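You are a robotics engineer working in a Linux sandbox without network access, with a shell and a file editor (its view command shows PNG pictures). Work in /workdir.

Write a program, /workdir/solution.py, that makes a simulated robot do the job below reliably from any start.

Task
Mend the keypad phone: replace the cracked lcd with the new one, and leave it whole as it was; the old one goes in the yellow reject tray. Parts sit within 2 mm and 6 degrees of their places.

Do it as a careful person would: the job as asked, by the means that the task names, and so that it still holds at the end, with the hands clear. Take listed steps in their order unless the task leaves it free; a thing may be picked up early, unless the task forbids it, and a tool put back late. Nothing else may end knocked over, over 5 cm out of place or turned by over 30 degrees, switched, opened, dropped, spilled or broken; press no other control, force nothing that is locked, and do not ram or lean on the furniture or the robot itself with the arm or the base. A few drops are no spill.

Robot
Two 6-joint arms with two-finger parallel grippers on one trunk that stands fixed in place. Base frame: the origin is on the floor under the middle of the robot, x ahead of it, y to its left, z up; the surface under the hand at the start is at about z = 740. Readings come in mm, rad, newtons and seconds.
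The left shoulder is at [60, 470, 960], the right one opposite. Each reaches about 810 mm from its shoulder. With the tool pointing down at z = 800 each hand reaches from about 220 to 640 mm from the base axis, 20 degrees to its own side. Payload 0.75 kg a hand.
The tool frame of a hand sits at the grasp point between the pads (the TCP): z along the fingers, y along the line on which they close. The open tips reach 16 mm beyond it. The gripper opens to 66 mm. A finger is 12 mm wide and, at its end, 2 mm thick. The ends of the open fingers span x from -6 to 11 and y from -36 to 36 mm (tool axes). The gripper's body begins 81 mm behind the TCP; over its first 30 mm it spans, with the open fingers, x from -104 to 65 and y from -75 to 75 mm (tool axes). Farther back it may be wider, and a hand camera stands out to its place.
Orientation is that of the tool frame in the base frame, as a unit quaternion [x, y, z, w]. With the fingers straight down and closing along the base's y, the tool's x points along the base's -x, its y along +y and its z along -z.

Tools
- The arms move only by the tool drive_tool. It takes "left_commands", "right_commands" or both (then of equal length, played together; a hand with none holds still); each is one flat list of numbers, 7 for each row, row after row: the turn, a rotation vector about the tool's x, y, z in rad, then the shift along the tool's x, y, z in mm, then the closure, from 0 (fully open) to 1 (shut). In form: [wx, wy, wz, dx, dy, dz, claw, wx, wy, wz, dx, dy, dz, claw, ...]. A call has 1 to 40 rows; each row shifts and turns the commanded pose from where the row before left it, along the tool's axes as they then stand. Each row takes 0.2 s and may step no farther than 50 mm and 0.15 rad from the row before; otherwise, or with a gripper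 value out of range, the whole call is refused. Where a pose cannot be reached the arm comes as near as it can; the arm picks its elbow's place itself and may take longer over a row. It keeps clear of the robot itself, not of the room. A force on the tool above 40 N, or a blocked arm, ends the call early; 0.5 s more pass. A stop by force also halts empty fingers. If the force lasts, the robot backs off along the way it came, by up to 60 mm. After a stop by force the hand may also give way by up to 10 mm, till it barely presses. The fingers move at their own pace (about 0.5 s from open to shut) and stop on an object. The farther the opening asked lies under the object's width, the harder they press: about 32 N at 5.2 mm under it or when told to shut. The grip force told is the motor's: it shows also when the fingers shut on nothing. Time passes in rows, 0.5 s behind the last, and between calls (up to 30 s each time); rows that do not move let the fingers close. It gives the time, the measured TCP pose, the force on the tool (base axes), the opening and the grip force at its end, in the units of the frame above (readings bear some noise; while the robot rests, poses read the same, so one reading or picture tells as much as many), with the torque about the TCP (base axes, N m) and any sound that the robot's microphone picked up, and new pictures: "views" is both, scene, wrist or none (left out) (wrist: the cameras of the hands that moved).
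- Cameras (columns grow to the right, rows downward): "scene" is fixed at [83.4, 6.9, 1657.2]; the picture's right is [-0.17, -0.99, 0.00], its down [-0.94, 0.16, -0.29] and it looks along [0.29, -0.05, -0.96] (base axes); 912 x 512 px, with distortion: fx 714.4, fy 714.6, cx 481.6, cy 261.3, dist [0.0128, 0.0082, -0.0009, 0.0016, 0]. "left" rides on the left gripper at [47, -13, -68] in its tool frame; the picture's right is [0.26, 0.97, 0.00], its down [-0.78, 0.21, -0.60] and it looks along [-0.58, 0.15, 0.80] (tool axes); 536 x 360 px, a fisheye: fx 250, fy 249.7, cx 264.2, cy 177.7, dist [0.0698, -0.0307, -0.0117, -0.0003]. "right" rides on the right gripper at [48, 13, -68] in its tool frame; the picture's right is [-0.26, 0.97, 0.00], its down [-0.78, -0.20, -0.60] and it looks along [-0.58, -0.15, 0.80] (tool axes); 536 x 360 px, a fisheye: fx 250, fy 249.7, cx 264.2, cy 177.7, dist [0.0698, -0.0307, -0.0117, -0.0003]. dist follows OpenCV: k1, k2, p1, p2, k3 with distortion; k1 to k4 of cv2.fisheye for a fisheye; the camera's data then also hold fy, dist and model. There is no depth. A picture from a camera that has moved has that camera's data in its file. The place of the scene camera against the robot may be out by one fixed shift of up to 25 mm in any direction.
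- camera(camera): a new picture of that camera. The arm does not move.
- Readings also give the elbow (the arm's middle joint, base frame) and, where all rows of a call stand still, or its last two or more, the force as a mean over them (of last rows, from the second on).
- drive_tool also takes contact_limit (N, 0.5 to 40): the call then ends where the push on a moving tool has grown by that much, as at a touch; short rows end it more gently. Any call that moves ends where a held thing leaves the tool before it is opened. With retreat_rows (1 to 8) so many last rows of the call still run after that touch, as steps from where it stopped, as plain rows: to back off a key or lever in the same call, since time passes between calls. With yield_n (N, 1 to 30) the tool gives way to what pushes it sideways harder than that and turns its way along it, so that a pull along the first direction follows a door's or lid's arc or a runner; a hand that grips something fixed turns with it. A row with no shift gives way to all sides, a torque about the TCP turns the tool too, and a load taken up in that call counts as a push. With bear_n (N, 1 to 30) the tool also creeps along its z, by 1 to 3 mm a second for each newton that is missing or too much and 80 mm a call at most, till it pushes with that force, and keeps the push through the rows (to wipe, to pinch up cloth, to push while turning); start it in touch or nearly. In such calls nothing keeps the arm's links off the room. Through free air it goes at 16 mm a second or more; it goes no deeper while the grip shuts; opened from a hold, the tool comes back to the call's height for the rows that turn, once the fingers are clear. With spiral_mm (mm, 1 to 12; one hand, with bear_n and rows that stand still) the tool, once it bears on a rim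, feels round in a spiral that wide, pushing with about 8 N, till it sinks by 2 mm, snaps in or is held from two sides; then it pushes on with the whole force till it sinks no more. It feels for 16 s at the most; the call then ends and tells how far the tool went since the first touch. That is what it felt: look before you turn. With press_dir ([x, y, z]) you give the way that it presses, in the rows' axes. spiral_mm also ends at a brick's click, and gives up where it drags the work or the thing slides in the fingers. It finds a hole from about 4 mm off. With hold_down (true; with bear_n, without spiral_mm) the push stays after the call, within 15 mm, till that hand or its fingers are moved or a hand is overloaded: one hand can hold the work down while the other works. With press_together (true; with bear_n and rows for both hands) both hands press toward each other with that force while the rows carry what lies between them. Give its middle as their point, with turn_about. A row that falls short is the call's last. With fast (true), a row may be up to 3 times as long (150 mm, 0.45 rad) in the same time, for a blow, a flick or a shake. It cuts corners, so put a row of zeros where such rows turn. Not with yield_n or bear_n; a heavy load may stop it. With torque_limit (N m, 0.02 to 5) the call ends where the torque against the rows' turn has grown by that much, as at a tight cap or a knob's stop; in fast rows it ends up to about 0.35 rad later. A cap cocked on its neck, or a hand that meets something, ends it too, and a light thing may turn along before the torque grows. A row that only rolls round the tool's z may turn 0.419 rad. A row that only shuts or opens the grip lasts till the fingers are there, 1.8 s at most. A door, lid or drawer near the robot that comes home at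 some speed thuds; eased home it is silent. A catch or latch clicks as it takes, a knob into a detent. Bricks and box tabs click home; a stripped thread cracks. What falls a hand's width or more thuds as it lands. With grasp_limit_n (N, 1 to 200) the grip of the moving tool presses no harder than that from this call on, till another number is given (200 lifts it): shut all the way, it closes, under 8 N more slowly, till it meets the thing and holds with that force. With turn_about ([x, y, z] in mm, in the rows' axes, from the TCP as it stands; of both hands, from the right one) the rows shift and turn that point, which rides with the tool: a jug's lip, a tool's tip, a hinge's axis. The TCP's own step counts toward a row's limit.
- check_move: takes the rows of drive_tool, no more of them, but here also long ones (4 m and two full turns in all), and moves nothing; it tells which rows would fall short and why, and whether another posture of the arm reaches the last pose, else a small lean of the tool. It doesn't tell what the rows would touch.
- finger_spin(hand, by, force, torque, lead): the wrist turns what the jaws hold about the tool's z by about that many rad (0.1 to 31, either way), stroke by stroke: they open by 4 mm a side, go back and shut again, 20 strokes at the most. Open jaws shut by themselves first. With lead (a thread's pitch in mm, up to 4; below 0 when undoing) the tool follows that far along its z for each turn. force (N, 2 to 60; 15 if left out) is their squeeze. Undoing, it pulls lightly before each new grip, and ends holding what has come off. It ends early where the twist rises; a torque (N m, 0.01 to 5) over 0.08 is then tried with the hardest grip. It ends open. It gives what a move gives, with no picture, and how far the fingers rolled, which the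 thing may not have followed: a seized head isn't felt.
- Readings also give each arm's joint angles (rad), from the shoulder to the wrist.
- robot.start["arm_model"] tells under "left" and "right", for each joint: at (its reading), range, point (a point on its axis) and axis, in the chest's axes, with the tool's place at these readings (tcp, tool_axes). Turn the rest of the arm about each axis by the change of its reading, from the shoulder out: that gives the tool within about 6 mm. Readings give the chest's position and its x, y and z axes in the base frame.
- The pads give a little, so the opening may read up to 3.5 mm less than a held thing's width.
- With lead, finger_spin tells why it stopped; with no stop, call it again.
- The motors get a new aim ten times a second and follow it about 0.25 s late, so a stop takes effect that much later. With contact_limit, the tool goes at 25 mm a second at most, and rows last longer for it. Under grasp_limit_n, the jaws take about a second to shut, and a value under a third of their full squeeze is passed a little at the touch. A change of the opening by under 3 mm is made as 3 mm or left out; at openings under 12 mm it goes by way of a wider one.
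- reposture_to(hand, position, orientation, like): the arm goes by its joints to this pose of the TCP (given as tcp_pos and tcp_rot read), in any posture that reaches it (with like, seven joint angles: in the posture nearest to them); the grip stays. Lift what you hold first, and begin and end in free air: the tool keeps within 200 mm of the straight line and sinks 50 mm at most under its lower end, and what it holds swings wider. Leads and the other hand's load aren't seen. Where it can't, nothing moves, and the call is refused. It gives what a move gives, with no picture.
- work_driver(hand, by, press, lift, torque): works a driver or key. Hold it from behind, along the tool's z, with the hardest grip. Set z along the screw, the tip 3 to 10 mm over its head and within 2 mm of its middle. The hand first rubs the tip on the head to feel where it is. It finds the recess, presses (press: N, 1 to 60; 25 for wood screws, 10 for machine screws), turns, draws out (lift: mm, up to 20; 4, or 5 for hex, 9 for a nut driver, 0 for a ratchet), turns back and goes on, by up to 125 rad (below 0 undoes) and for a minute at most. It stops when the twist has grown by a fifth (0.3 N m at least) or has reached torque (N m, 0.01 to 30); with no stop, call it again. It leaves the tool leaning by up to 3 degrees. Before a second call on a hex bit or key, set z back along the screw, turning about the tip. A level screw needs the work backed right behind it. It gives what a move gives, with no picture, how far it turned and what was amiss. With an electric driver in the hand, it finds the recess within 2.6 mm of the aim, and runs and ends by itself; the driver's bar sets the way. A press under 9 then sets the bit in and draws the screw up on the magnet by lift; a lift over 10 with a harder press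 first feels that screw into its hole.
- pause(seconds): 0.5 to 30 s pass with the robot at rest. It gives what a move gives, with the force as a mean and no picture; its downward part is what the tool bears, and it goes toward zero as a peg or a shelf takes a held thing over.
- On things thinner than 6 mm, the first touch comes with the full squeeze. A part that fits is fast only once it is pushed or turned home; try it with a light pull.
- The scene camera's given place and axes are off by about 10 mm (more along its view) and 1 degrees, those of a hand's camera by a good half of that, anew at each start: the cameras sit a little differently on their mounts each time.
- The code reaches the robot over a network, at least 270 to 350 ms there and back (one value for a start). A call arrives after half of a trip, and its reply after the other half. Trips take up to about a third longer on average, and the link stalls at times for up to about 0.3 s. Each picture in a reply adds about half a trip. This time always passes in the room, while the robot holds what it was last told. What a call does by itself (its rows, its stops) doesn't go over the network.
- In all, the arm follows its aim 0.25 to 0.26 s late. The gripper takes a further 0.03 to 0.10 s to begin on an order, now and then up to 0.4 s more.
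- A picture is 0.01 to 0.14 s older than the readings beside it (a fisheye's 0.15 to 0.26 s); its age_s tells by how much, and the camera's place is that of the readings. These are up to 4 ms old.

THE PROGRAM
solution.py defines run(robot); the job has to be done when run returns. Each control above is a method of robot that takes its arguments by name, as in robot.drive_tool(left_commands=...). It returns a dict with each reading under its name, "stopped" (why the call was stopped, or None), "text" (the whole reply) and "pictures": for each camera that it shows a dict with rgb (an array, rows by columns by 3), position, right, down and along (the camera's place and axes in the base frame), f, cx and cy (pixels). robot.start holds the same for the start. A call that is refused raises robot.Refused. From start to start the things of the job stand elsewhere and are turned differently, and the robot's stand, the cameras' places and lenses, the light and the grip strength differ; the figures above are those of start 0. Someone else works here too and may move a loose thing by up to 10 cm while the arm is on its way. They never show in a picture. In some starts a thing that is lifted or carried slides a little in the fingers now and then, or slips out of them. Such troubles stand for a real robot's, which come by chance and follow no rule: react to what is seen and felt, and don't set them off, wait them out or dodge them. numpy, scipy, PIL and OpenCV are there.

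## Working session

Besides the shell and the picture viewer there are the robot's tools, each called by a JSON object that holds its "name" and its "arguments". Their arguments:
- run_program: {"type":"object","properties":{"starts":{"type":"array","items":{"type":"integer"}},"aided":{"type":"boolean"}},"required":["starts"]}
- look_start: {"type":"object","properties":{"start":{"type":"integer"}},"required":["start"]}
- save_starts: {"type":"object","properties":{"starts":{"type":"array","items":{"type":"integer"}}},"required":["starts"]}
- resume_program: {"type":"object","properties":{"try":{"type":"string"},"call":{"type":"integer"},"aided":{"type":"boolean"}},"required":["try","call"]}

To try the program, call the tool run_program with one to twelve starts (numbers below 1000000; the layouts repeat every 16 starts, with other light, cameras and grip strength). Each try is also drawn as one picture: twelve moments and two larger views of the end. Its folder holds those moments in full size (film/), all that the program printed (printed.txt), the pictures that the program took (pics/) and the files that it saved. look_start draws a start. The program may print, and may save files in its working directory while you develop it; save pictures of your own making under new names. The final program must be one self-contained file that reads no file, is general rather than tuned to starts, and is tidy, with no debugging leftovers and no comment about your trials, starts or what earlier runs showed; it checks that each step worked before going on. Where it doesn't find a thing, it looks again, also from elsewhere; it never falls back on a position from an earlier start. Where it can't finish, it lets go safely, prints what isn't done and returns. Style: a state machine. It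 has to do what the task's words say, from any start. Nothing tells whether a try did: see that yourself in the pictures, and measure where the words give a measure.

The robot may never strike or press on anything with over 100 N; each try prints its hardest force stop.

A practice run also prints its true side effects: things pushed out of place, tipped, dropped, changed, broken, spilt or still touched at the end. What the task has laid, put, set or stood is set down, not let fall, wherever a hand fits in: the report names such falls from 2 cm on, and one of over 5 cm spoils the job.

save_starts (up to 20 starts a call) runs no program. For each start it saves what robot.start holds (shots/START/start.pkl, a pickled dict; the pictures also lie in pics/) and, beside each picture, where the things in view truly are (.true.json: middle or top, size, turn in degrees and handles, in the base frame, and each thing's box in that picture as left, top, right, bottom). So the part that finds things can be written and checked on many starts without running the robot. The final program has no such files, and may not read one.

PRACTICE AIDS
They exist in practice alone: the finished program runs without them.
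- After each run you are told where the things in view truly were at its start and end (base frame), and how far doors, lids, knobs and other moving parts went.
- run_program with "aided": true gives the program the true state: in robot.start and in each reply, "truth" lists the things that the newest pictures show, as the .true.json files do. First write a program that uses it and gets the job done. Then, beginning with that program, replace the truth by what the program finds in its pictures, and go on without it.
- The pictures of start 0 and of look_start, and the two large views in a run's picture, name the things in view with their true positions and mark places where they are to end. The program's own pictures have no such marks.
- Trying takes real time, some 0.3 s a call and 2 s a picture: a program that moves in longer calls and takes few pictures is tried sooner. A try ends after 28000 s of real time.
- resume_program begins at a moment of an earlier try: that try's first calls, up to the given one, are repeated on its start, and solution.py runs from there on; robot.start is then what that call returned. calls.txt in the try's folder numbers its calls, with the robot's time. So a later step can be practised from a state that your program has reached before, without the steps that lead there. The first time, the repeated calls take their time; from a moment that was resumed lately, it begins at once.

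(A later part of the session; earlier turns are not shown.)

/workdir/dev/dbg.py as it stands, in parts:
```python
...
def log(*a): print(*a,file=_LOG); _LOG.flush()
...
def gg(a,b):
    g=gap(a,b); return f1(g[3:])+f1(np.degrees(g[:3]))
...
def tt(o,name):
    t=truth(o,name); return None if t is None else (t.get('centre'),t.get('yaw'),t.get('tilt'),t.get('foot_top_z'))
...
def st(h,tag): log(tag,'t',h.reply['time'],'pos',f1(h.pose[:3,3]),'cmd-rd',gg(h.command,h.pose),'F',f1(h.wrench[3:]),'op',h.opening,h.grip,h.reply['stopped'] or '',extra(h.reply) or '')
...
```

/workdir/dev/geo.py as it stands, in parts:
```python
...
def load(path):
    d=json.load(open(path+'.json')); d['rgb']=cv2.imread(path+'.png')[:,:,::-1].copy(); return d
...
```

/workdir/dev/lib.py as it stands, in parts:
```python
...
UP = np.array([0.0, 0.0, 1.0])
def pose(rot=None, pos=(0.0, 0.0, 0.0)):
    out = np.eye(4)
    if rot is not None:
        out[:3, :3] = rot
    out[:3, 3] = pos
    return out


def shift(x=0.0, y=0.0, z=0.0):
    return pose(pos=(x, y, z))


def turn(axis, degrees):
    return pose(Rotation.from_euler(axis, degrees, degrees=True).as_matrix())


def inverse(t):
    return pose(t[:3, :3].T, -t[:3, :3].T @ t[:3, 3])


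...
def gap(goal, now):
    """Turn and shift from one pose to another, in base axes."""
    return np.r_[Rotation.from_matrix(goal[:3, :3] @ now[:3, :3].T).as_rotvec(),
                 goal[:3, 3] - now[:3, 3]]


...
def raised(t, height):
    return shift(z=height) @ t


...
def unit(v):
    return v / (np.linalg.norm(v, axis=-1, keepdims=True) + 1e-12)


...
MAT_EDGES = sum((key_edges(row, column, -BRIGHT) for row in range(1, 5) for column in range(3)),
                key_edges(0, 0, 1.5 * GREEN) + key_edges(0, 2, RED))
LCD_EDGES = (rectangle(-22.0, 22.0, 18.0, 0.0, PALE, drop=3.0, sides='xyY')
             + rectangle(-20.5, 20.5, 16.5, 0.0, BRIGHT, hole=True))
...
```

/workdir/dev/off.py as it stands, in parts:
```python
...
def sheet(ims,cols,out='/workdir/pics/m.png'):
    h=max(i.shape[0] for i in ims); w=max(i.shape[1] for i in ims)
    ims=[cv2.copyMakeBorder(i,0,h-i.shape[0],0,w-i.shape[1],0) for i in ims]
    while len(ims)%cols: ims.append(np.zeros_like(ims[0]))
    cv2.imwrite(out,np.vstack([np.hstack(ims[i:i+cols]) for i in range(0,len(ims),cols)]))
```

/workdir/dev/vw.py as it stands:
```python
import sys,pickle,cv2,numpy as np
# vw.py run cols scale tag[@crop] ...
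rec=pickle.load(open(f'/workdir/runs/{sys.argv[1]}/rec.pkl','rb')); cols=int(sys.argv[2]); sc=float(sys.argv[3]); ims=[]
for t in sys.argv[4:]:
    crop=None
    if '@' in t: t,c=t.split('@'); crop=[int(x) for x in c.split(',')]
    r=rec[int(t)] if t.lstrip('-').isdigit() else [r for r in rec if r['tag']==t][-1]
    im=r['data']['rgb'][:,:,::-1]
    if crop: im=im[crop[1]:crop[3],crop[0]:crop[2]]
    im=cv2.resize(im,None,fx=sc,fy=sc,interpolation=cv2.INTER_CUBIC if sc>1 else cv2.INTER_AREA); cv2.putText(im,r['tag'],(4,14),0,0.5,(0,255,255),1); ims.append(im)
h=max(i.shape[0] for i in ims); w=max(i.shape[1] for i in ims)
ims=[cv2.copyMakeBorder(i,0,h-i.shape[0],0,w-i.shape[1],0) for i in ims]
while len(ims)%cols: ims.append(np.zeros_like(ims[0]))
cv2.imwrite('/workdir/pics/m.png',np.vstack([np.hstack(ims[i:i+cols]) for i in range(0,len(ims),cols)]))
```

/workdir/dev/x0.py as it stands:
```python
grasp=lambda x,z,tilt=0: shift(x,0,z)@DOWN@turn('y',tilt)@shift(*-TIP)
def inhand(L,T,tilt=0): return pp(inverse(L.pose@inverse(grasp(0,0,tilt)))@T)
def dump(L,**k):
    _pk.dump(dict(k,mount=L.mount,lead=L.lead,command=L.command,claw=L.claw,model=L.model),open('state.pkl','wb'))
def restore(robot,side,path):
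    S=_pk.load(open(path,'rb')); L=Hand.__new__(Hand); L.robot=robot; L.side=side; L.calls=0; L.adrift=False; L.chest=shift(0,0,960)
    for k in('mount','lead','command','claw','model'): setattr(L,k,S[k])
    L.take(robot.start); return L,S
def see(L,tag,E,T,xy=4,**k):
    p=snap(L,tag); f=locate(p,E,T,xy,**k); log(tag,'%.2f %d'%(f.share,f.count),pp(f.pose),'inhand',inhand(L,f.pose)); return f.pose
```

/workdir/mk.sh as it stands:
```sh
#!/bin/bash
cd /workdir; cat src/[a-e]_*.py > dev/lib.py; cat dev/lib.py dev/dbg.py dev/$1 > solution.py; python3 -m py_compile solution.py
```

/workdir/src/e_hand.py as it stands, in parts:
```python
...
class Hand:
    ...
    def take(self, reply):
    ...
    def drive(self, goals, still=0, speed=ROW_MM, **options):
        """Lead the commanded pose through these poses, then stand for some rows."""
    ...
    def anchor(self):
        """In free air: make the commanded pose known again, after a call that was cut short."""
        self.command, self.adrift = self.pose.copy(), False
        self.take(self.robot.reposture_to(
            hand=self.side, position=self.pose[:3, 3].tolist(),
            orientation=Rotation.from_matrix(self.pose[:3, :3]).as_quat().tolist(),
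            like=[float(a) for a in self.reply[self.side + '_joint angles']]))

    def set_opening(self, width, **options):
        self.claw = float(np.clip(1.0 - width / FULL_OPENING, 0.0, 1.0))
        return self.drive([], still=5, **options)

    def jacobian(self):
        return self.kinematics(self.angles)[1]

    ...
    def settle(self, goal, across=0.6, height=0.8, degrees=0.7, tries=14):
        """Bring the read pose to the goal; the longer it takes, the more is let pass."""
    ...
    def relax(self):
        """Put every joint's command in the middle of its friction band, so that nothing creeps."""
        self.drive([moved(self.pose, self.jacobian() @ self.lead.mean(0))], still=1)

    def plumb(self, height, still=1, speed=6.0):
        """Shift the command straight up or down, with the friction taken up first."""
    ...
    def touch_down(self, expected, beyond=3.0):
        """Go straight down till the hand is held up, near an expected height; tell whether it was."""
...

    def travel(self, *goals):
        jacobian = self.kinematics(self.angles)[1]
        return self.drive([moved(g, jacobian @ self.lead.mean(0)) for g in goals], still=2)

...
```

```bash
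cd /workdir; cat runs/014_start9/log.txt; tail -1 runs/014_start9/calls.txt; cd dev; python3 vw.py 014_start9 3 1.5 2@100,0,440,300 3@100,0,440,300 4@100,0,440,300 7@100,0,440,300 8@100,0,440,300 9@100,0,440,300
```

```text
mat hover 0.94 185 [376.9 53.5 772.5] yaw -92.4 rp [0.8 0.2] inhand [2.7 5.4 -8.7] yaw 0.2 rp [0.1 -0.7]
mat hover2 0.98 192 [376.5 53.3 772.5] yaw -92.5 rp [0.7 0.2] inhand [-0.3 -0.5 -2.3] yaw -0.0 rp [0.2 -0.2]
True
at mat t 118.8 pos [375.6 51.9 781.4] cmd-rd [1.1 -0.5 -2.7][-0.1 -0.1 -0.1] F [-4.6 3.3 13.4] op 45.2 0.1  
[1.0 -2.0 2.6][-0.5 -0.4 -0.3]
relaxed t 120.1 pos [375.1 51.8 781.5] cmd-rd [2.5 -4.1 10.9][-1.3 -0.8 -0.1] F [-0.5 0.5 1.1] op 45.8 0.0  
[1.5 -1.9 2.5][-0.7 -0.4 -0.5]
([376.0, 53.0, 772.0], -90.0, 0, [768.0, 775.0])
shut t 122.2 pos [376.5 52.1 781.5] cmd-rd [1.1 -4.4 10.9][-1.1 -0.5 -0.1] F [5.5 -5.4 2.8] op 41.0 33.0  
([376.0, 53.0, 772.0], -90.0, 0, [768.0, 775.0])
mat held 0.94 179 [376.4 53.4 772.6] yaw -92.4 rp [0.5 0.2] inhand [2.4 -0.3 7.1] yaw -0.4 rp [-0.1 -0.5]
pull t 125.3 pos [376.2 52.1 781.6] cmd-rd [4.9 -9.1 26.2][-2.4 -1.5 0.0] F [0.2 -0.2 -14.2] op 41.0 33.1  
[0.3 0.0 -0.1][-0.0 -0.0 0.2] ([376.0, 53.0, 772.0], -90.0, 0, [768.0, 775.0])
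pull t 126.8 pos [376.2 52.1 781.7] cmd-rd [4.9 -9.1 29.1][-2.4 -1.5 0.0] F [4.2 -5.4 -18.2] op 41.0 33.1  
[0.3 0.0 -0.2][-0.0 -0.0 0.2] ([376.0, 53.0, 772.0], -90.0, 0, [768.0, 775.0])
pull t 128.4 pos [375.7 52.3 794.0] cmd-rd [5.4 -9.3 24.8][-2.5 -1.8 0.0] F [0.3 -0.6 -4.4] op 41.0 33.1  ['heard: pop']
[0.8 -0.2 -12.5][-0.2 -0.3 0.2] ([375.0, 54.0, 784.0], -90.0, 0, [780.0, 788.0])
mat up 0.94 179 [375.5 53.6 785.6] yaw -92.5 rp [0.4 0.3] inhand [2.4 -0.3 7.1] yaw -0.4 rp [0.1 -0.6]
True
down t 157.5 pos [464.0 49.5 762.9] cmd-rd [-9.2 6.9 -34.6][2.2 1.9 -0.4] F [-13.3 13.8 34.0] op 41.0 33.0  
[-2.5 2.6 -9.4][0.7 0.9 0.0] ([463.0, 50.0, 753.0], -90.0, 0, [750.0, 757.0])
mat parked 0.89 170 [463.7 50.2 754.9] yaw -92.2 rp [1.2 0.5] inhand [2.5 -0.2 7.4] yaw -0.2 rp [-0.5 0.7]
mat parked2 0.93 182 [462.9 53.6 754.9] yaw -92.0 rp [0.8 0.5] inhand [2.0 1.0 -7.8] yaw -0.1 rp [-0.2 -0.1]
([462.0, 53.0, 754.0], -90.0, 0, [750.0, 757.0])
lcd hover 0.27 36 [373.8 107.8 772.4] yaw -92.6 rp [1.3 -0.0] inhand [3.3 0.3 1.7] yaw -0.4 rp [1.3 -2.2]
lcd hover2 0.31 40 [373.4 107.8 773.3] yaw -92.6 rp [1.3 -0.5] inhand [0.6 -0.4 -2.9] yaw 0.2 rp [0.0 -0.5]
False
down t 183.3 pos [370.0 109.8 772.7] cmd-rd [0.7 -0.7 -0.7][-0.2 0.0 0.1] F [-2.3 2.5 9.4] op 44.5 0.1  
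[3.4 -5.6 12.7][-1.4 -0.9 0.1] ([462.0, 100.0, 752.0], -90.0, 0, [749.0, 754.0])
relaxed t 184.5 pos [370.2 109.6 772.6] cmd-rd [0.7 -1.5 2.0][-0.4 -0.3 -0.2] F [1.1 -1.2 9.9] op 44.2 0.1  
[3.2 -5.4 12.8][-1.4 -0.9 -0.2]
shut t 186.6 pos [373.9 111.0 772.5] cmd-rd [-3.0 -2.9 2.1][-0.2 -0.1 -0.4] F [3.4 -2.5 7.0] op 0.0 22.9  
([462.0, 100.0, 752.0], -90.0, 0, [749.0, 754.0])
lcd held 0.11 5 [374.2 107.8 774.3] yaw -91.6 rp [1.4 -0.4] inhand [6.7 0.5 17.9] yaw 0.7 rp [0.8 -1.5]
pull t 189.7 pos [371.5 110.6 773.9] cmd-rd [3.1 -6.8 17.1][-1.7 -1.3 -0.2] F [3.0 -4.0 -3.1] op 0.0 22.1  
[2.4 0.4 -1.4][-0.2 -0.1 0.2] ([462.0, 100.0, 752.0], -90.0, 0, [749.0, 754.0])
pull t 191.2 pos [371.1 110.6 777.3] cmd-rd [3.5 -6.8 16.7][-1.7 -1.3 -0.2] F [4.1 -4.2 -4.0] op 0.0 22.3  
[2.8 0.4 -4.8][-0.2 -0.1 0.2] ([462.0, 100.0, 752.0], -90.0, 0, [749.0, 754.0])
pull t 192.8 pos [370.5 111.2 785.3] cmd-rd [4.3 -7.7 17.6][-2.0 -1.5 -0.2] F [2.1 -3.3 -4.5] op 0.0 22.9  
[3.4 -0.2 -12.8][-0.4 -0.2 0.2] ([462.0, 100.0, 752.0], -90.0, 0, [749.0, 754.0])
lcd up 0.09 4 [373.5 107.9 787.1] yaw -91.8 rp [1.1 -0.0] inhand [6.6 3.1 17.6] yaw 0.7 rp [0.8 -1.5]
115 193.9 s drive_tool
```

View /workdir/pics/m.png

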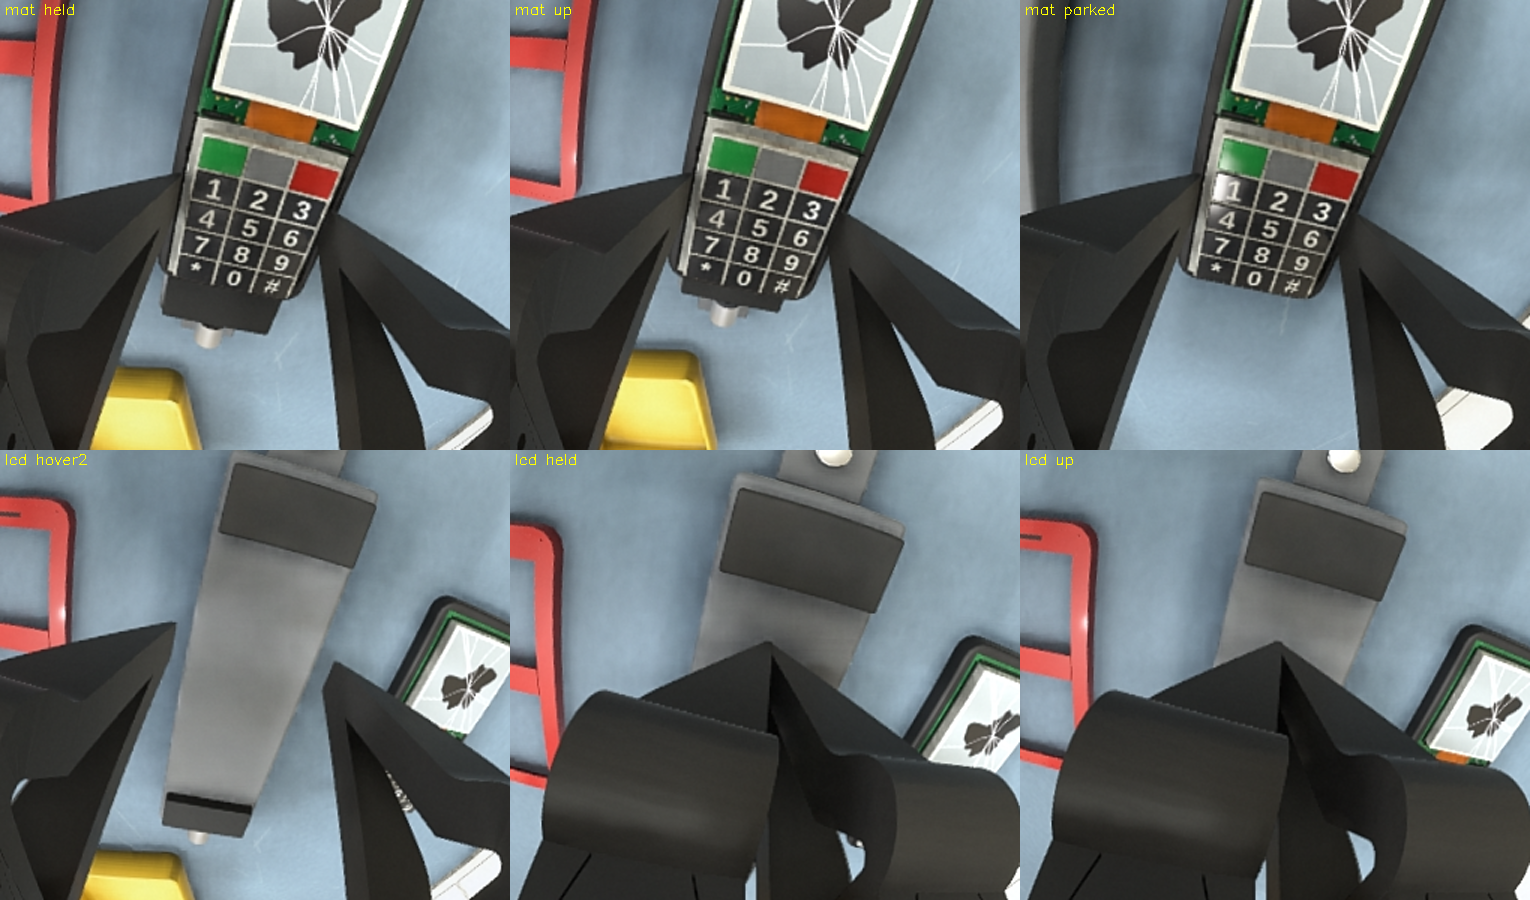

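```bash
cd /workdir; python3 - <<'E'
s=open('src/e_hand.py').read()
s=s.replace("""    def travel(self, *goals):""","""    def lower_to(self, height):
        \"\"\"Go straight down to a read height, in ever shorter steps.\"\"\"
        self.plumb(-max(0.6 * (self.pose[2, 3] - height) - 0.5, 0.3))
        for _ in range(7):
            left = self.pose[2, 3] - height
            if left < 0.3:
                return True
            self.drive([raised(self.command, -max(0.8 * left, 0.5))], still=1, speed=4.0)
        return False

    def travel(self, *goals):""")
open('src/e_hand.py','w').write(s)
E
cat > dev/e9b.py <<'E'
def run(robot):
    L,S=restore(robot,'left','/workdir/runs/011_start9/state.pkl'); W=S['W']; L.anchor()
    M=W@shift(27,0,1); C=W@shift(-27,0,-2)
    L.travel(M@grasp(0,12)); L.set_opening(44)
    M=see(L,'mat hover',MAT_EDGES,M); G=M@grasp(0,-4.0)
    L.settle(raised(G,7)); M=see(L,'mat hover2',MAT_EDGES,M); log(L.lower_to(G[2,3])); st(L,'at mat'); log(gg(G,L.pose))
    log(tt(L.reply,'key mat'))
    L.set_opening(0); st(L,'shut'); log(tt(L.reply,'key mat')); G=L.pose.copy(); M1=see(L,'mat held',MAT_EDGES,M)
    if not 32<L.opening<36: return
    H=inverse(L.pose)@M1
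    for d in(2,3,8):
        L.plumb(d); st(L,'pull'); log(gg(G,L.pose),tt(L.reply,'key mat'))
    see(L,'mat up',MAT_EDGES,L.pose@H)
    P=shift(85,0,-28)@G
    L.travel(raised(G,30),raised(P,50),raised(P,12)); L.settle(raised(P,6),1.5,1.5)
    log(L.touch_down(P[2,3])); st(L,'down'); log(gg(P,L.pose),tt(L.reply,'key mat'))
    L.relax(); MP=see(L,'mat parked',MAT_EDGES,L.pose@H); L.set_opening(46); L.plumb(20); MP=see(L,'mat parked2',MAT_EDGES,MP); log(tt(L.reply,'key mat'))
    L.travel(raised(P,60),C@grasp(0,25),C@grasp(0,12)); L.set_opening(44)
    C=see(L,'lcd hover',LCD_EDGES,C); G=C@grasp(0,-2.8)
    L.settle(raised(G,6)); C=see(L,'lcd hover2',LCD_EDGES,C)
    log(L.lower_to(G[2,3])); st(L,'down'); log(gg(G,L.pose),tt(L.reply,'cracked lcd'))
    L.set_opening(0); st(L,'shut'); log(tt(L.reply,'cracked lcd')); G=L.pose.copy(); C1=see(L,'lcd held',LCD_EDGES,C)
    if not 33<L.opening<36.5: return
    H=inverse(L.pose)@C1
    for d in(2,3,8):
        L.plumb(d); st(L,'pull'); log(gg(G,L.pose),tt(L.reply,'cracked lcd'))
    see(L,'lcd up',LCD_EDGES,L.pose@H)
    log(L.lead*1e3)
    dump(L,W=W,M=M,MP=MP,C=C,H=H,G=G)
E
cat dev/x0.py dev/e9b.py > dev/e9.py; ./mk.sh e9.py
```

```text
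(no output)
```

{"name": "resume_program", "arguments": {"try": "011_start9", "call": 55, "aided": true}}

```text
start 9: the program ran to its end; ended at 123 s after 16 calls; force stops 0; side effects: kp body is still touched; kp keys is still touched; picture: runs/015_start9/film.png
truly, at the start (base frame, mm): key mat middle [376.0, 53.0, 772.0], turned -90.0 degrees; keypad phone body middle [376.0, 80.0, 764.0], turned -90.0 degrees; new lcd middle [323.0, 258.0, 754.0], turned -74.0 degrees; fascia middle [376.0, 80.0, 770.0], turned -90.0 degrees; cracked lcd middle [376.0, 100.0, 770.0], turned -90.0 degrees; yellow reject tray top [342.0, -118.0, 744.0], turned -74.0 degrees; reject tray middle [342.0, -118.0, 751.0], turned -74.0 degrees; spares board middle [321.0, 265.0, 746.0], turned -74.0 degrees; keypad leaflet middle [676.0, -8.0, 873.0], turned -96.0 degrees; black test plug middle [395.0, -420.0, 745.0], turned -90.0 degrees
truly, at the end (base frame, mm): key mat middle [377.0, 54.0, 773.0], turned -90.0 degrees; keypad phone body middle [376.0, 80.0, 764.0], turned -90.0 degrees; new lcd middle [323.0, 258.0, 754.0], turned -74.0 degrees; fascia middle [281.0, 78.0, 743.0], turned -90.0 degrees; cracked lcd middle [376.0, 100.0, 770.0], turned -90.0 degrees; yellow reject tray top [342.0, -118.0, 744.0], turned -74.0 degrees; reject tray middle [342.0, -118.0, 751.0], turned -74.0 degrees; spares board middle [321.0, 265.0, 746.0], turned -74.0 degrees; keypad leaflet middle [676.0, -8.0, 873.0], turned -96.0 degrees; black test plug middle [395.0, -420.0, 745.0], turned -90.0 degrees; black test lead middle [268.0, -470.0, 742.0]; black test plug middle [395.0, -520.0, 745.0], turned -90.0 degrees; supply switch middle [536.0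, -503.0, 817.0], slid to 0.0 (shut 0.0, open 14.0)
truly, parts that move: supply switch slides from 0 (shut) to 14 (open) mm: 0 at the start, 0 to 0 on the way, 0 at the end
```

```bash
cd /workdir; cat runs/015_start9/log.txt; tail -1 runs/015_start9/calls.txt
```

```text
mat hover 0.95 187 [377.0 53.4 772.4] yaw -92.5 rp [0.5 0.4] inhand [3.5 4.6 -8.7] yaw 0.0 rp [-0.3 -0.8]
mat hover2 0.97 191 [376.4 53.2 772.6] yaw -92.4 rp [0.5 0.1] inhand [0.0 -0.1 -4.1] yaw 0.1 rp [0.3 -0.3]
True
at mat t 119.3 pos [374.8 52.2 784.0] cmd-rd [2.4 -2.1 4.3][-0.8 -0.5 0.2] F [-0.4 0.2 3.5] op 43.8 0.2  
[1.9 -2.5 0.4][-0.7 -0.5 0.1]
([376.0, 53.0, 772.0], -90.0, 0, [768.0, 775.0])
shut t 121.4 pos [378.6 53.2 783.8] cmd-rd [-1.4 -3.1 4.5][-0.4 -0.2 -0.0] F [-1.3 2.0 3.3] op 36.0 33.4  
([377.0, 54.0, 773.0], -90.0, 4, [768.0, 778.0])
mat held 0.92 160 [377.4 54.0 773.7] yaw -92.2 rp [4.7 -0.1] inhand [2.8 -1.2 5.9] yaw 0.3 rp [4.5 -0.9]
71 122.5 s drive_tool
```

```bash
cd /workdir; for f in e3 e4 e5 e6 e7; do echo "## $f"; cat dev/$f.py | cut -c1-220; done; ls runs/00[5-9]_start9 runs/010_start9
```

```text
## e3
def run(robot):
    L=A(robot,'left'); Rr=A(robot,'right'); A.rep=lambda s:None
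    log=[]
    def rec(o,tag): log.append((tag,L.p.copy(),L.R.copy(),{k:v for k,v in o.items() if k!='truth'}))
    Rr.go([300,-300,1000])
    f=truth(robot.start,'fascia')['centre']
    c=np.array([f[0],f[1]+15,810.])
    L.go(c+[0,0,100],down(-90))
    rec(L.go(c,still=4,views='wrist'),'down100')
    rec(L.go(c,still=4,views='wrist'),'wait')
    rec(L.go(c,still=20,views='wrist'),'wait4s')
    for ax,name in enumerate('xyz'):
        for d in (3,6,12,9,6,0,-3,-6,0):
            p=c.copy(); p[ax]+=d
            rec(L.go(p,still=3,views='wrist'),f'{name}{d}')
    for ax,name in enumerate('xyz'):
        for d in (2,5,3,0,-3,0):
            w=np.zeros(3); w[ax]=np.radians(d)
            rec(L.go(c,Rot.from_rotvec(w).as_matrix()@down(-90),still=3,views='wrist'),f'r{name}{d}')
    rec(L.go(c,claw=0.35,still=5,views='wrist'),'claw')
    pickle.dump(log,open('log.pkl','wb'))
## e4
def run(robot):
    L=Hand(robot,'left'); R=Hand(robot,'right')
    R.travel(shift(300,-300,1000)@DOWN)
    c=truth(robot.start,'fascia')['centre']; W=lying(c[0],c[1],774,-90)
    grasp=lambda x,z,tilt=0: shift(x,0,z)@DOWN@turn('y',tilt)@shift(*-TIP)
    L.travel(raised(W@grasp(0,0),150),raised(W@grasp(0,0),70))
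    f=L.calibrate(); log('mount',f.share,f.count,f.spread,pp(L.mount))
    for hgt in (40,15):
        p=L.look(); f=locate(p,FASCIA_EDGES,W,14,height=8); W=f.pose; log('fascia',f.share,f.count,f.spread,pp(W))
        for i in range(8):
            L.step_to(raised(W@grasp(0,0),hgt)); log('  miss',gg(raised(W@grasp(0,0),hgt),L.pose),L.lead[0]*1e3,L.lead[1]*1e3)
        L.relax()
    p=snap(L,'hover'); f=locate(p,FASCIA_EDGES,W,4); W=f.pose; log('fascia',f.share,f.count,f.spread,pp(W))
    L.set_opening(58)
    G=W@grasp(0,-6.5)
    for hgt in (12,6,3,0):
        L.step_to(raised(G,hgt)); log('  miss',gg(raised(G,hgt),L.pose))
    L.settle(G); L.relax(); st(L,'at grasp')
    p=snap(L,'at grasp'); f=locate(p,FASCIA_EDGES,W,4); log('fascia',f.share,f.count,f.spread,pp(f.pose),'in tool',pp(inverse(L.pose@inverse(grasp(0,0)))@f.pose))
    L.set_opening(0); st(L,'shut'); 
    p=snap(L,'shut'); f=locate(p,FASCIA_EDGES,W,4); log('fascia',f.share,f.count,f.spread,pp(f.pose),'in tool',pp(inverse(L.pose@inverse(grasp(0,0)))@f.pose))
    z0=L.pose[2,3]; G=L.pose.copy()
    for i in range(20):
        L.drive([raised(L.command,2.5)],still=1); st(L,'pull'); log('     ',tt(L.reply,'fascia'))
        if L.pose[2,3]>z0+12: break
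    p=snap(L,'pulled'); f=locate(p,FASCIA_EDGES,L.pose@inverse(grasp(0,-6.5)),4); log('fascia',f.share,f.count,f.spread,pp(f.pose),'in tool',pp(inverse(L.pose@inverse(grasp(0,0)))@f.pose))
    L.travel(raised(G,50)); snap(L,'up')
    R.travel(shift(300,-200,900)@turn('z',90)@DOWN@turn('y',-30)); snap(R,'side')
    robot.camera(camera='scene')
## e5
def run(robot):
    L=Hand(robot,'left'); R=Hand(robot,'right')
    R.travel(shift(300,-300,1000)@DOWN)
    L.travel(lying(376,80,820,-90)@DOWN); L.drive([],still=10)
    rec=[]
    C0=L.command.copy(); P0=L.pose.copy(); J=L.kinematics(L.angles)[1]
    for j,amp,n in ((0,8,8),(1,24,12),(2,24,12),(3,12,6),(4,12,6)):
        seq=list(np.linspace(0,amp,n+1)[1:])+[amp]*4+list(np.linspace(amp,-amp,2*n+1)[1:])+[-amp]*4+list(np.linspace(-amp,0,n+1)[1:])
        for a in seq:
            dq=np.zeros(6); dq[j]=a*1e-3
            L.drive([moved(C0,J@dq)],still=1)
            rec.append((j,a,L.reply['time'],np.linalg.solve(J,gap(L.pose,C0))*1e3,L.angles*1e3,J[:3].T@L.wrench[:3]+J[3:].T@L.wrench[3:]/1000,L.pose[:3,3]-P0[:3,3]))
    _pk.dump(rec,open('id.pkl','wb'))
## e6
def step(h,goal,law):
    J=h.kinematics(h.angles)[1]; g=gap(goal,h.pose)
    if law['dz']:
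        g[:3]=np.sign(g[:3])*np.maximum(np.abs(g[:3])-law['dz'],0)
    w=np.linalg.solve(J,g)
    size=np.abs(w)*np.maximum(np.linalg.norm(J[3:],axis=0),60.0)
    worth=size>law['worth']; way=(w>0).astype(int)
    mid=h.lead.mean(0); edge=h.lead[way,range(6)]
    frac=np.clip(size/law['soft'],0,1) if law['soft'] else 1.0
    frac=law['f0']+(1-law['f0'])*frac
    now=np.linalg.solve(J,gap(h.command,h.pose))
    idle=mid if law['idle']=='mid' else np.clip(now,mid-0.6*(mid-h.lead[0]),mid+0.6*(h.lead[1]-mid))
    lead=np.where(worth,mid+(edge-mid)*frac,idle)
    before=h.pose.copy()
    goals=[moved(h.pose,J@(lead+w))]
    if law['pre']: goals=[moved(h.pose,J@lead)]+goals
    rows=law['rows']; a=h.command
    if rows>1: goals=[moved(a,gap(goals[-1],a)*(k+1)/rows) for k in range(rows)]
    h.drive(goals,still=law['still'])
    went=np.linalg.solve(J,gap(h.pose,before))
    for j in np.nonzero(worth)[0]:
        h.lead[way[j],j]+=law['gain']*(w[j]-went[j]+(lead[j]-edge[j]))if abs(went[j])>0.3*abs(w[j]) else law['stuck']*(w[j]-went[j])
    h.lead[1]=np.maximum(h.lead[1],h.lead[0])
def run(robot):
    L=Hand(robot,'left'); R=Hand(robot,'right')
    R.travel(shift(300,-300,1000)@DOWN)
    c=truth(robot.start,'fascia')['centre']
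    C=lying(c[0],c[1],830,-90)@DOWN
    L.travel(C); L.drive([],still=10)
    base=dict(dz=0.003,worth=0.15,soft=0,f0=1,idle='mid',pre=True,rows=1,still=1,gain=0.4,stuck=0.8)
    laws={'A':base,'B':dict(base,idle='keep'),'C':dict(base,idle='keep',pre=False,rows=4),'D':dict(base,idle='keep',soft=1.5,f0=0.75),'E':dict(base,idle='keep',pre=False,still=0,gain=0.25),'F':dict(base,idle='keep',pre=F
    for name,law in laws.items():
        rng=np.random.default_rng(1); errs=[]; lat=[]
        for k in range(5):
            G=shift(*rng.uniform(-4,4,3))@C; e=[]
            for i in range(6): step(L,G,law); e.append(np.linalg.norm(gap(G,L.pose)[3:]))
            errs.append(e)
            for i in range(5): G=raised(G,-2); step(L,G,law); lat.append(gap(G,L.pose)[3:])
        lat=np.array(lat)
        log(name,np.mean(errs,0),'frac<0.6',np.mean(np.array(errs)[:,2:]<0.6),'descent lat rms/max',np.sqrt((lat[:,:2]**2).sum(1).mean()).round(2),np.linalg.norm(lat[:,:2],axis=1).max().round(2),'z',lat[:,2].mean().round
## e7
def run(robot):
    L=Hand(robot,'left'); R=Hand(robot,'right')
    R.travel(shift(300,-300,1000)@DOWN)
    c=truth(robot.start,'fascia')['centre']
    C=lying(376,80,830,-90)@DOWN
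    L.travel(C); L.drive([],still=5)
    J=L.kinematics(L.angles)[1]
    down=np.linalg.solve(J,[0,0,0,0,0,-1.0]); log('per mm down',down*1e3)
    sg=np.where(down>0,1,-1); sg[[0,3,5]]=1
    band=np.array([8,26,16,6,10,8])*1e-3
    for name,dist,extra_,rows,still in (('v8',8,0,1,1),('v8x',8,0.004,1,1),('v8xslow',8,0.004,4,1),('v4x',4,0.004,1,1),('v8xx',8,0.008,2,1)):
        rng=np.random.default_rng(1); errs=[]; desc=[]; corr=np.zeros(6)
        for k in range(4):
            G=shift(*rng.uniform(-4,4,3))@C; e=[]
            for i in range(4):
                E=moved(G,corr); back=moved(E,-J@(down*dist+sg*(band+extra_))); near=moved(E,-J@(down*dist+sg*extra_))
                L.drive([back,back,near]+[moved(near,gap(E,near)*(n+1)/rows) for n in range(rows)],still=still)
                m=gap(G,L.pose); e.append(m[3:]); corr=np.clip(corr+0.8*m,[-.04]*3+[-15]*3,[.04]*3+[15]*3)
            errs.append(e)
            for d in (3,3):
                G=raised(G,-d); L.drive([raised(L.command,-d)],still=still); desc.append(gap(G,L.pose)[3:]-m[3:])
        errs=np.array(errs)
        log(name,np.linalg.norm(errs,axis=2).mean(0),'late rms',np.sqrt((errs[1:,1:]**2).mean((0,1))),'descent',np.array(desc).reshape(4,2,3).mean(0).ravel(),np.array(desc).reshape(4,2,3).std(0).ravel())
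runs/005_start9:
calls.txt
film
film.png
log.pkl
pics
printed.txt
rows.pkl
solution.py

runs/006_start9:
calls.txt
film
film.png
log.txt
pics
printed.txt
solution.py

runs/007_start9:
calls.txt
film
film.png
log.txt
pics
printed.txt
rec.pkl
solution.py

runs/008_start9:
calls.txt
film
film.png
id.pkl
log.txt
pics
printed.txt
solution.py

runs/009_start9:
calls.txt
film
film.png
log.txt
pics
printed.txt
solution.py

runs/010_start9:
calls.txt
film
film.png
log.txt
pics
printed.txt
solution.py
```

```bash
cd /workdir; cat runs/009_start9/log.txt runs/010_start9/log.txt | cut -c1-250; cat > dev/plot.py <<'E'
import cv2,numpy as np
COL=[(200,0,0),(0,0,220),(0,150,0),(160,0,160),(0,140,200),(80,80,80)]
def plot(series,title='',w=520,h=340,dots=True):
    im=np.full((h,w,3),255,np.uint8); X=np.concatenate([s[0] for s in series]); Y=np.concatenate([s[1] for s in series])
    x0,x1,y0,y1=X.min(),X.max()+1e-9,Y.min(),Y.max()+1e-9
    f=lambda x,y:(int(40+(x-x0)/(x1-x0)*(w-50)),int(h-20-(y-y0)/(y1-y0)*(h-40)))
    def ticks(a,b):
        s=10**np.floor(np.log10((b-a)/4)); s*=[1,2,5,10][int(np.searchsorted([1.5,3,7],(b-a)/4/s*0.8))]; return np.arange(np.ceil(a/s)*s,b,s)
    for t in ticks(x0,x1): cv2.line(im,f(t,y0),f(t,y1),(225,225,225)); cv2.putText(im,'%g'%round(t,3),(f(t,y0)[0]-8,h-5),0,0.35,0)
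    for t in ticks(y0,y1): cv2.line(im,f(x0,t),f(x1,t),(225,225,225)); cv2.putText(im,'%g'%round(t,3),(2,f(x0,t)[1]+4),0,0.35,0)
    for (x,y),c in zip(series,COL*5):
        p=[f(a,b) for a,b in zip(x,y)]; cv2.polylines(im,[np.int32(p)],False,c,1,cv2.LINE_AA)
        if dots:
            for q in p: cv2.circle(im,q,2,c,-1)
    cv2.putText(im,title,(44,13),0,0.45,0); return im
E
cd dev; cat > t12.py <<'E'
from off import *; from plot import *
R=pickle.load(open('/workdir/runs/008_start9/id.pkl','rb')); ims=[]
for j in range(5):
    r=[x for x in R if x[0]==j]; a=np.array([x[1] for x in r]); q=np.array([x[3] for x in r])
    ims.append(plot([(a,q[:,j])],'joint %d: read vs cmd (mrad)'%j))
q=np.array([x[3] for x in R]); ims.append(plot([(np.arange(len(q)),q[:,j]) for j in range(6)],'all',dots=False))
sheet(ims,3)
E
python3 t12.py
```

```text
A [1.53 1.28 1.57 1.27 1.   2.01] frac<0.6 0.15 descent lat rms/max 1.08 1.82 z 0.12 0.93 [-3.5 -25.2 -3.5 1.4 -8.1 -3.2] [3.4 2.1 13.1 7.0 -3.0 9.1]
B [1.47 1.37 1.06 1.15 1.33 0.84] frac<0.6 0.2 descent lat rms/max 0.81 1.62 z 0.08 0.77 [-6.5 -22.6 -7.0 0.6 -4.4 -4.2] [2.1 5.3 4.1 5.5 0.3 2.6]
C [1.68 1.42 1.11 1.45 0.79 1.09] frac<0.6 0.25 descent lat rms/max 1.06 2.31 z 0.28 1.26 [-5.4 -27.3 -1.8 -0.2 -8.2 -2.7] [1.0 2.8 14.7 4.6 -0.8 -0.1]
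D [1.38 1.37 0.96 1.43 1.26 1.17] frac<0.6 0.25 descent lat rms/max 0.78 1.75 z 0.34 1.11 [-5.5 -22.5 -5.3 0.7 -7.1 -7.5] [1.5 4.3 15.7 7.1 0.2 2.0]
E [1.82 1.24 1.42 0.97 0.91 1.41] frac<0.6 0.25 descent lat rms/max 1.13 2.31 z 0.7 0.84 [-6.0 -28.2 3.8 1.7 -10.8 -8.3] [0.8 0.0 21.7 8.2 -7.6 -0.5]
F [1.13 1.6  1.46 1.15 1.3  1.31] frac<0.6 0.1 descent lat rms/max 1.53 3.17 z 0.13 1.23 [-4.4 -23.4 -2.2 3.5 -3.6 -2.6] [0.9 4.6 6.6 7.9 -1.7 6.5]
per mm down [ 0.    1.55  0.84 -0.01 -2.4   0.02]
v8 [2.54 1.17 1.29 1.52] late rms [0.62 0.84 0.7 ] descent [-0.02 -0.05  0.83 -0.05  0.18  0.7 ] [0.22 0.34 0.6  0.18 0.23 0.87]
v8x [1.74 1.63 1.72 1.21] late rms [1.22 0.65 0.63] descent [ 0.12  0.    0.03  0.2  -0.15  0.45] [0.4  0.25 0.62 0.39 0.32 1.03]
v8xslow [2.75 1.3  1.25 1.19] late rms [0.48 1.05 0.76] descent [ 0.2   0.4  -0.13  0.4   0.15 -0.  ] [0.21 0.19 0.38 0.38 0.32 0.46]
v4x [2.23 2.14 1.5  0.97] late rms [1.04 0.68 1.44] descent [ 0.17 -0.2  -0.62  0.35  0.2  -0.65] [0.15 0.25 0.47 0.32 0.22 0.65]
v8xx [1.95 1.43 2.04 1.23] late rms [0.74 1.31 0.63] descent [ 0.3  -0.08  0.58  0.2   0.47  0.13] [0.35 0.33 0.66 0.21 0.29 0.57]
```

View /workdir/pics/m.png

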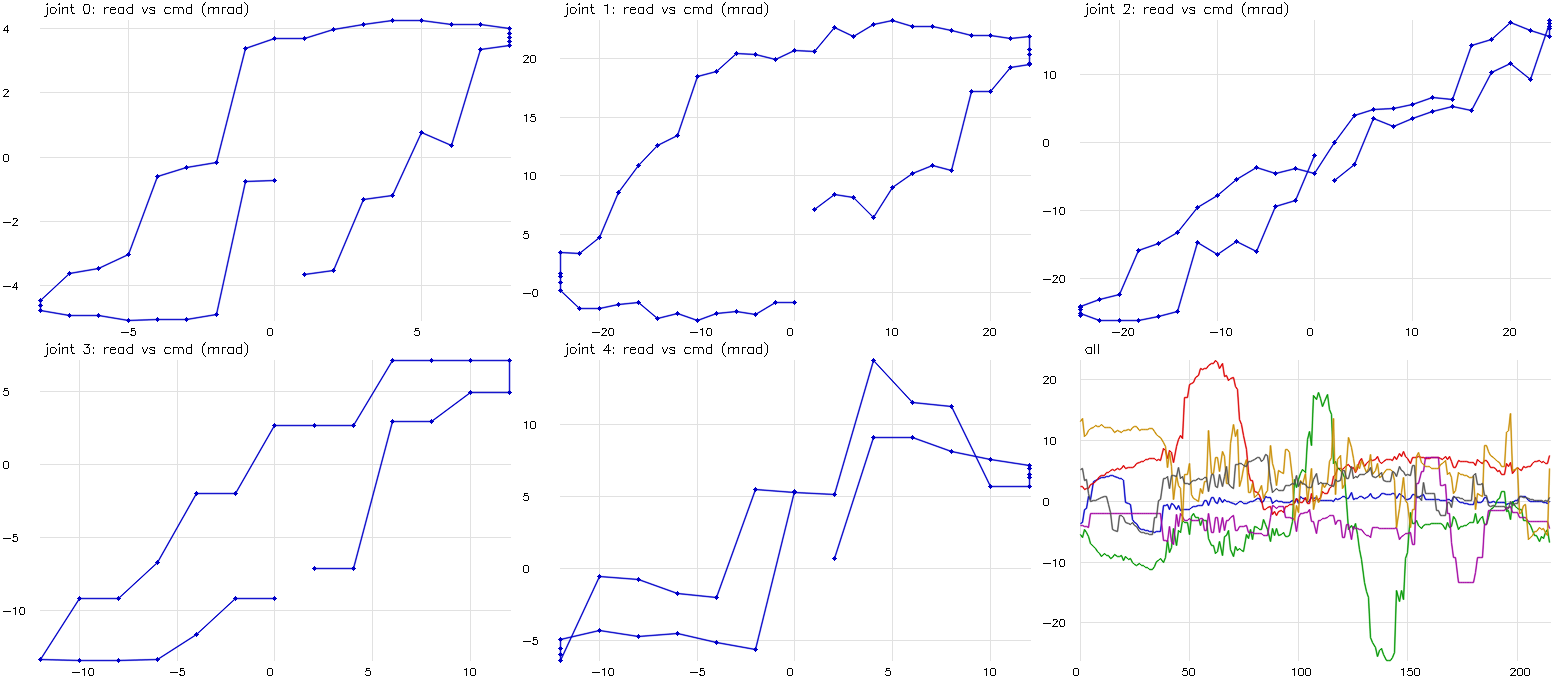

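```bash
cd /workdir/dev; cat > t13.py <<'E'
from off import *; from plot import *
R=pickle.load(open('/workdir/runs/008_start9/id.pkl','rb')); ims=[]
q=np.array([x[3] for x in R]); tau=np.array([x[5] for x in R]); cmd=np.array([np.eye(6)[x[0]]*x[1] for x in R]); n=np.arange(len(q))
for j in range(6):
    ims.append(plot([(cmd[:,j]-q[:,j],tau[:,j])],'joint %d: torque vs cmd-read'%j))
    k=np.polyfit(cmd[:,j]-q[:,j],tau[:,j],1); print(j,k*1e3,np.std(tau[:,j]-np.polyval(k,cmd[:,j]-q[:,j])))
for j in range(6):
    ims.append(plot([(n,cmd[:,j]-q[:,j]),(n,tau[:,j]*(-12 if j<3 else -100))],'joint %d: cmd-read (blue), torque (red)'%j,dots=False))
sheet(ims,3)
E
python3 t13.py
```

```text
0 [-14.69 -42.55] 0.2629576775158649
1 [ -47.25 -255.25] 0.48613880636655615
2 [-79.85 585.61] 1.0507685540910998
3 [  1.2  -18.31] 0.09815443083026353
4 [ -65.74 -245.74] 0.6252134338648914
5 [-1.26 -2.67] 0.024847064682013715
```

View /workdir/pics/m.png

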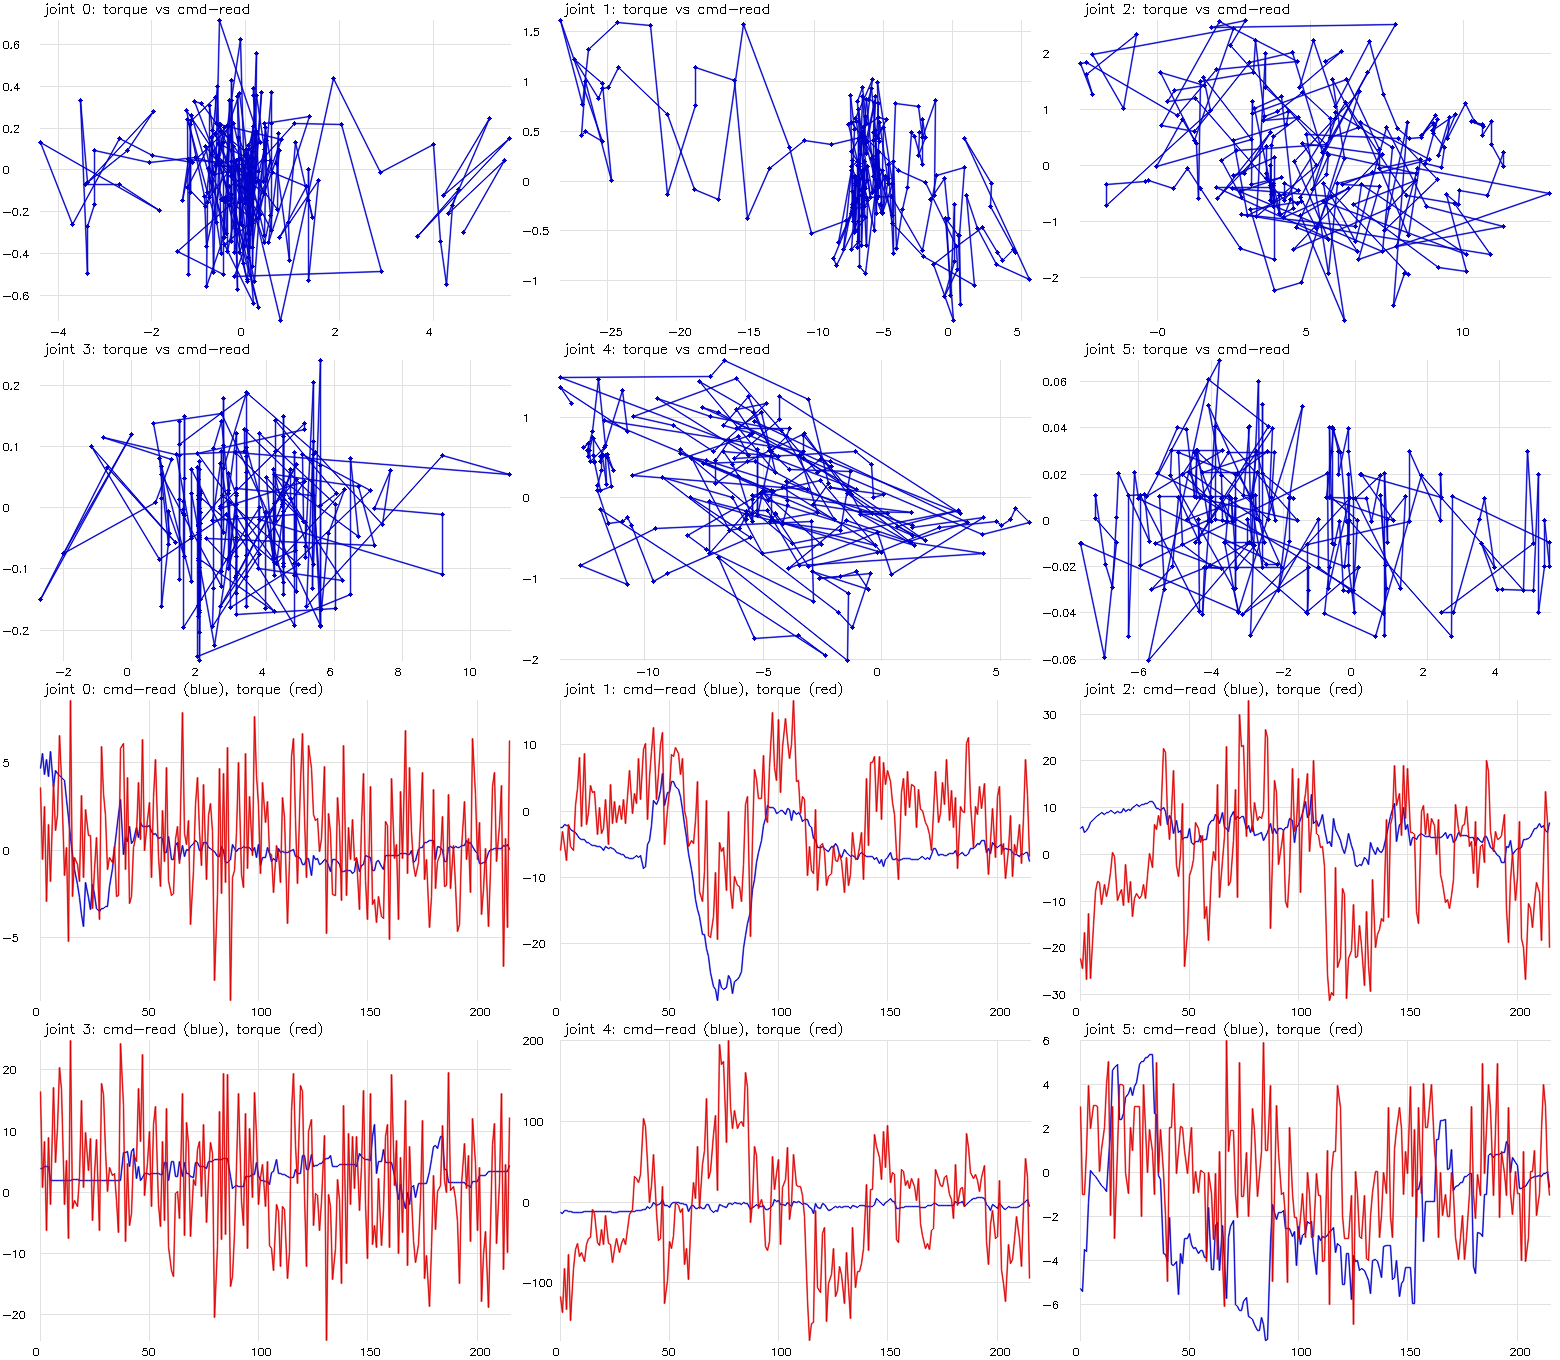

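```bash
cd /workdir; cat > dev/e11b.py <<'E'
def rp(L,T):
    L.take(L.robot.reposture_to(hand=L.side,position=T[:3,3].tolist(),orientation=Rotation.from_matrix(T[:3,:3]).as_quat().tolist(),like=[float(v) for v in L.reply[L.side+'_joint angles']])); L.command=T.copy()
def run(robot):
    L,S=restore(robot,'left','/workdir/runs/011_start9/state.pkl'); W=S['W']; L.anchor()
    C=W@grasp(0,60); out={}
    J=L.jacobian(); tan=unit(J[3:,0]); rad=np.array([-tan[1],tan[0],0])
    for name in('plain','roll','rp'):
        for dn,d in(('tan',tan),('rad',rad),('down',-UP)):
            L.drive([shift(*(-25*d))@C,C],still=2); rec=[]
            for i in range(20):
                T=shift(*(0.3*(i+1)*d))@C
                if name=='plain': L.drive([T],still=1)
                elif name=='roll': L.drive([T@turn('z',1.0),T],still=1)
                else: rp(L,T)
                g=gap(L.pose,C); rec.append([0.3*(i+1),g[3:]@tan,g[3:]@rad,-g[5],L.reply['time']])
            out[name,dn]=np.array(rec)
    _pk.dump(out,open('id.pkl','wb'))
E
cat dev/x0.py dev/e11b.py > dev/e11.py; ./mk.sh e11.py
```

```text
(no output)
```

{"name": "resume_program", "arguments": {"try": "011_start9", "call": 55}}

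```text
start 9: the program ran to its end; ended at 340 s after 190 calls; force stops 0; side effects: none; picture: runs/016_start9/film.png
truly, at the start (base frame, mm): key mat middle [376.0, 53.0, 772.0], turned -90.0 degrees; keypad phone body middle [376.0, 80.0, 764.0], turned -90.0 degrees; new lcd middle [323.0, 258.0, 754.0], turned -74.0 degrees; fascia middle [376.0, 80.0, 770.0], turned -90.0 degrees; cracked lcd middle [376.0, 100.0, 770.0], turned -90.0 degrees; yellow reject tray top [342.0, -118.0, 744.0], turned -74.0 degrees; reject tray middle [342.0, -118.0, 751.0], turned -74.0 degrees; spares board middle [321.0, 265.0, 746.0], turned -74.0 degrees; keypad leaflet middle [676.0, -8.0, 873.0], turned -96.0 degrees; black test plug middle [395.0, -420.0, 745.0], turned -90.0 degrees
truly, at the end (base frame, mm): key mat middle [376.0, 53.0, 772.0], turned -90.0 degrees; keypad phone body middle [376.0, 80.0, 764.0], turned -90.0 degrees; new lcd middle [323.0, 258.0, 754.0], turned -74.0 degrees; fascia middle [281.0, 78.0, 743.0], turned -90.0 degrees; cracked lcd middle [376.0, 100.0, 770.0], turned -90.0 degrees; yellow reject tray top [342.0, -118.0, 744.0], turned -74.0 degrees; spares board middle [321.0, 265.0, 746.0], turned -74.0 degrees; reject tray middle [342.0, -118.0, 751.0], turned -74.0 degrees; black test plug middle [395.0, -420.0, 745.0], turned -90.0 degrees; keypad leaflet middle [676.0, -8.0, 873.0], turned -96.0 degrees; black test lead middle [268.0, -470.0, 742.0]; black test plug middle [395.0, -520.0, 745.0], turned -90.0 degrees; supply switch middle [536.0, -503.0, 817.0], slid to 0.0 (shut 0.0, open 14.0)
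truly, parts that move: supply switch slides from 0 (shut) to 14 (open) mm: 0 at the start, 0 to 0 on the way, 0 at the end
```

```bash
cd /workdir/dev; cat > t14.py <<'E'
from off import *; from plot import *
import sys
R=pickle.load(open(f'/workdir/runs/{sys.argv[1]}/id.pkl','rb'))
sheet([plot([(r[:,0],r[:,j]-r[0,j]) for j in(1,2,3)],str(k)+' tan blue, rad red, down green  %.1f s'%np.diff(r[:,4]).mean()) for k,r in R.items()],3)
E
python3 t14.py 016_start9
```

```text
(no output)
```

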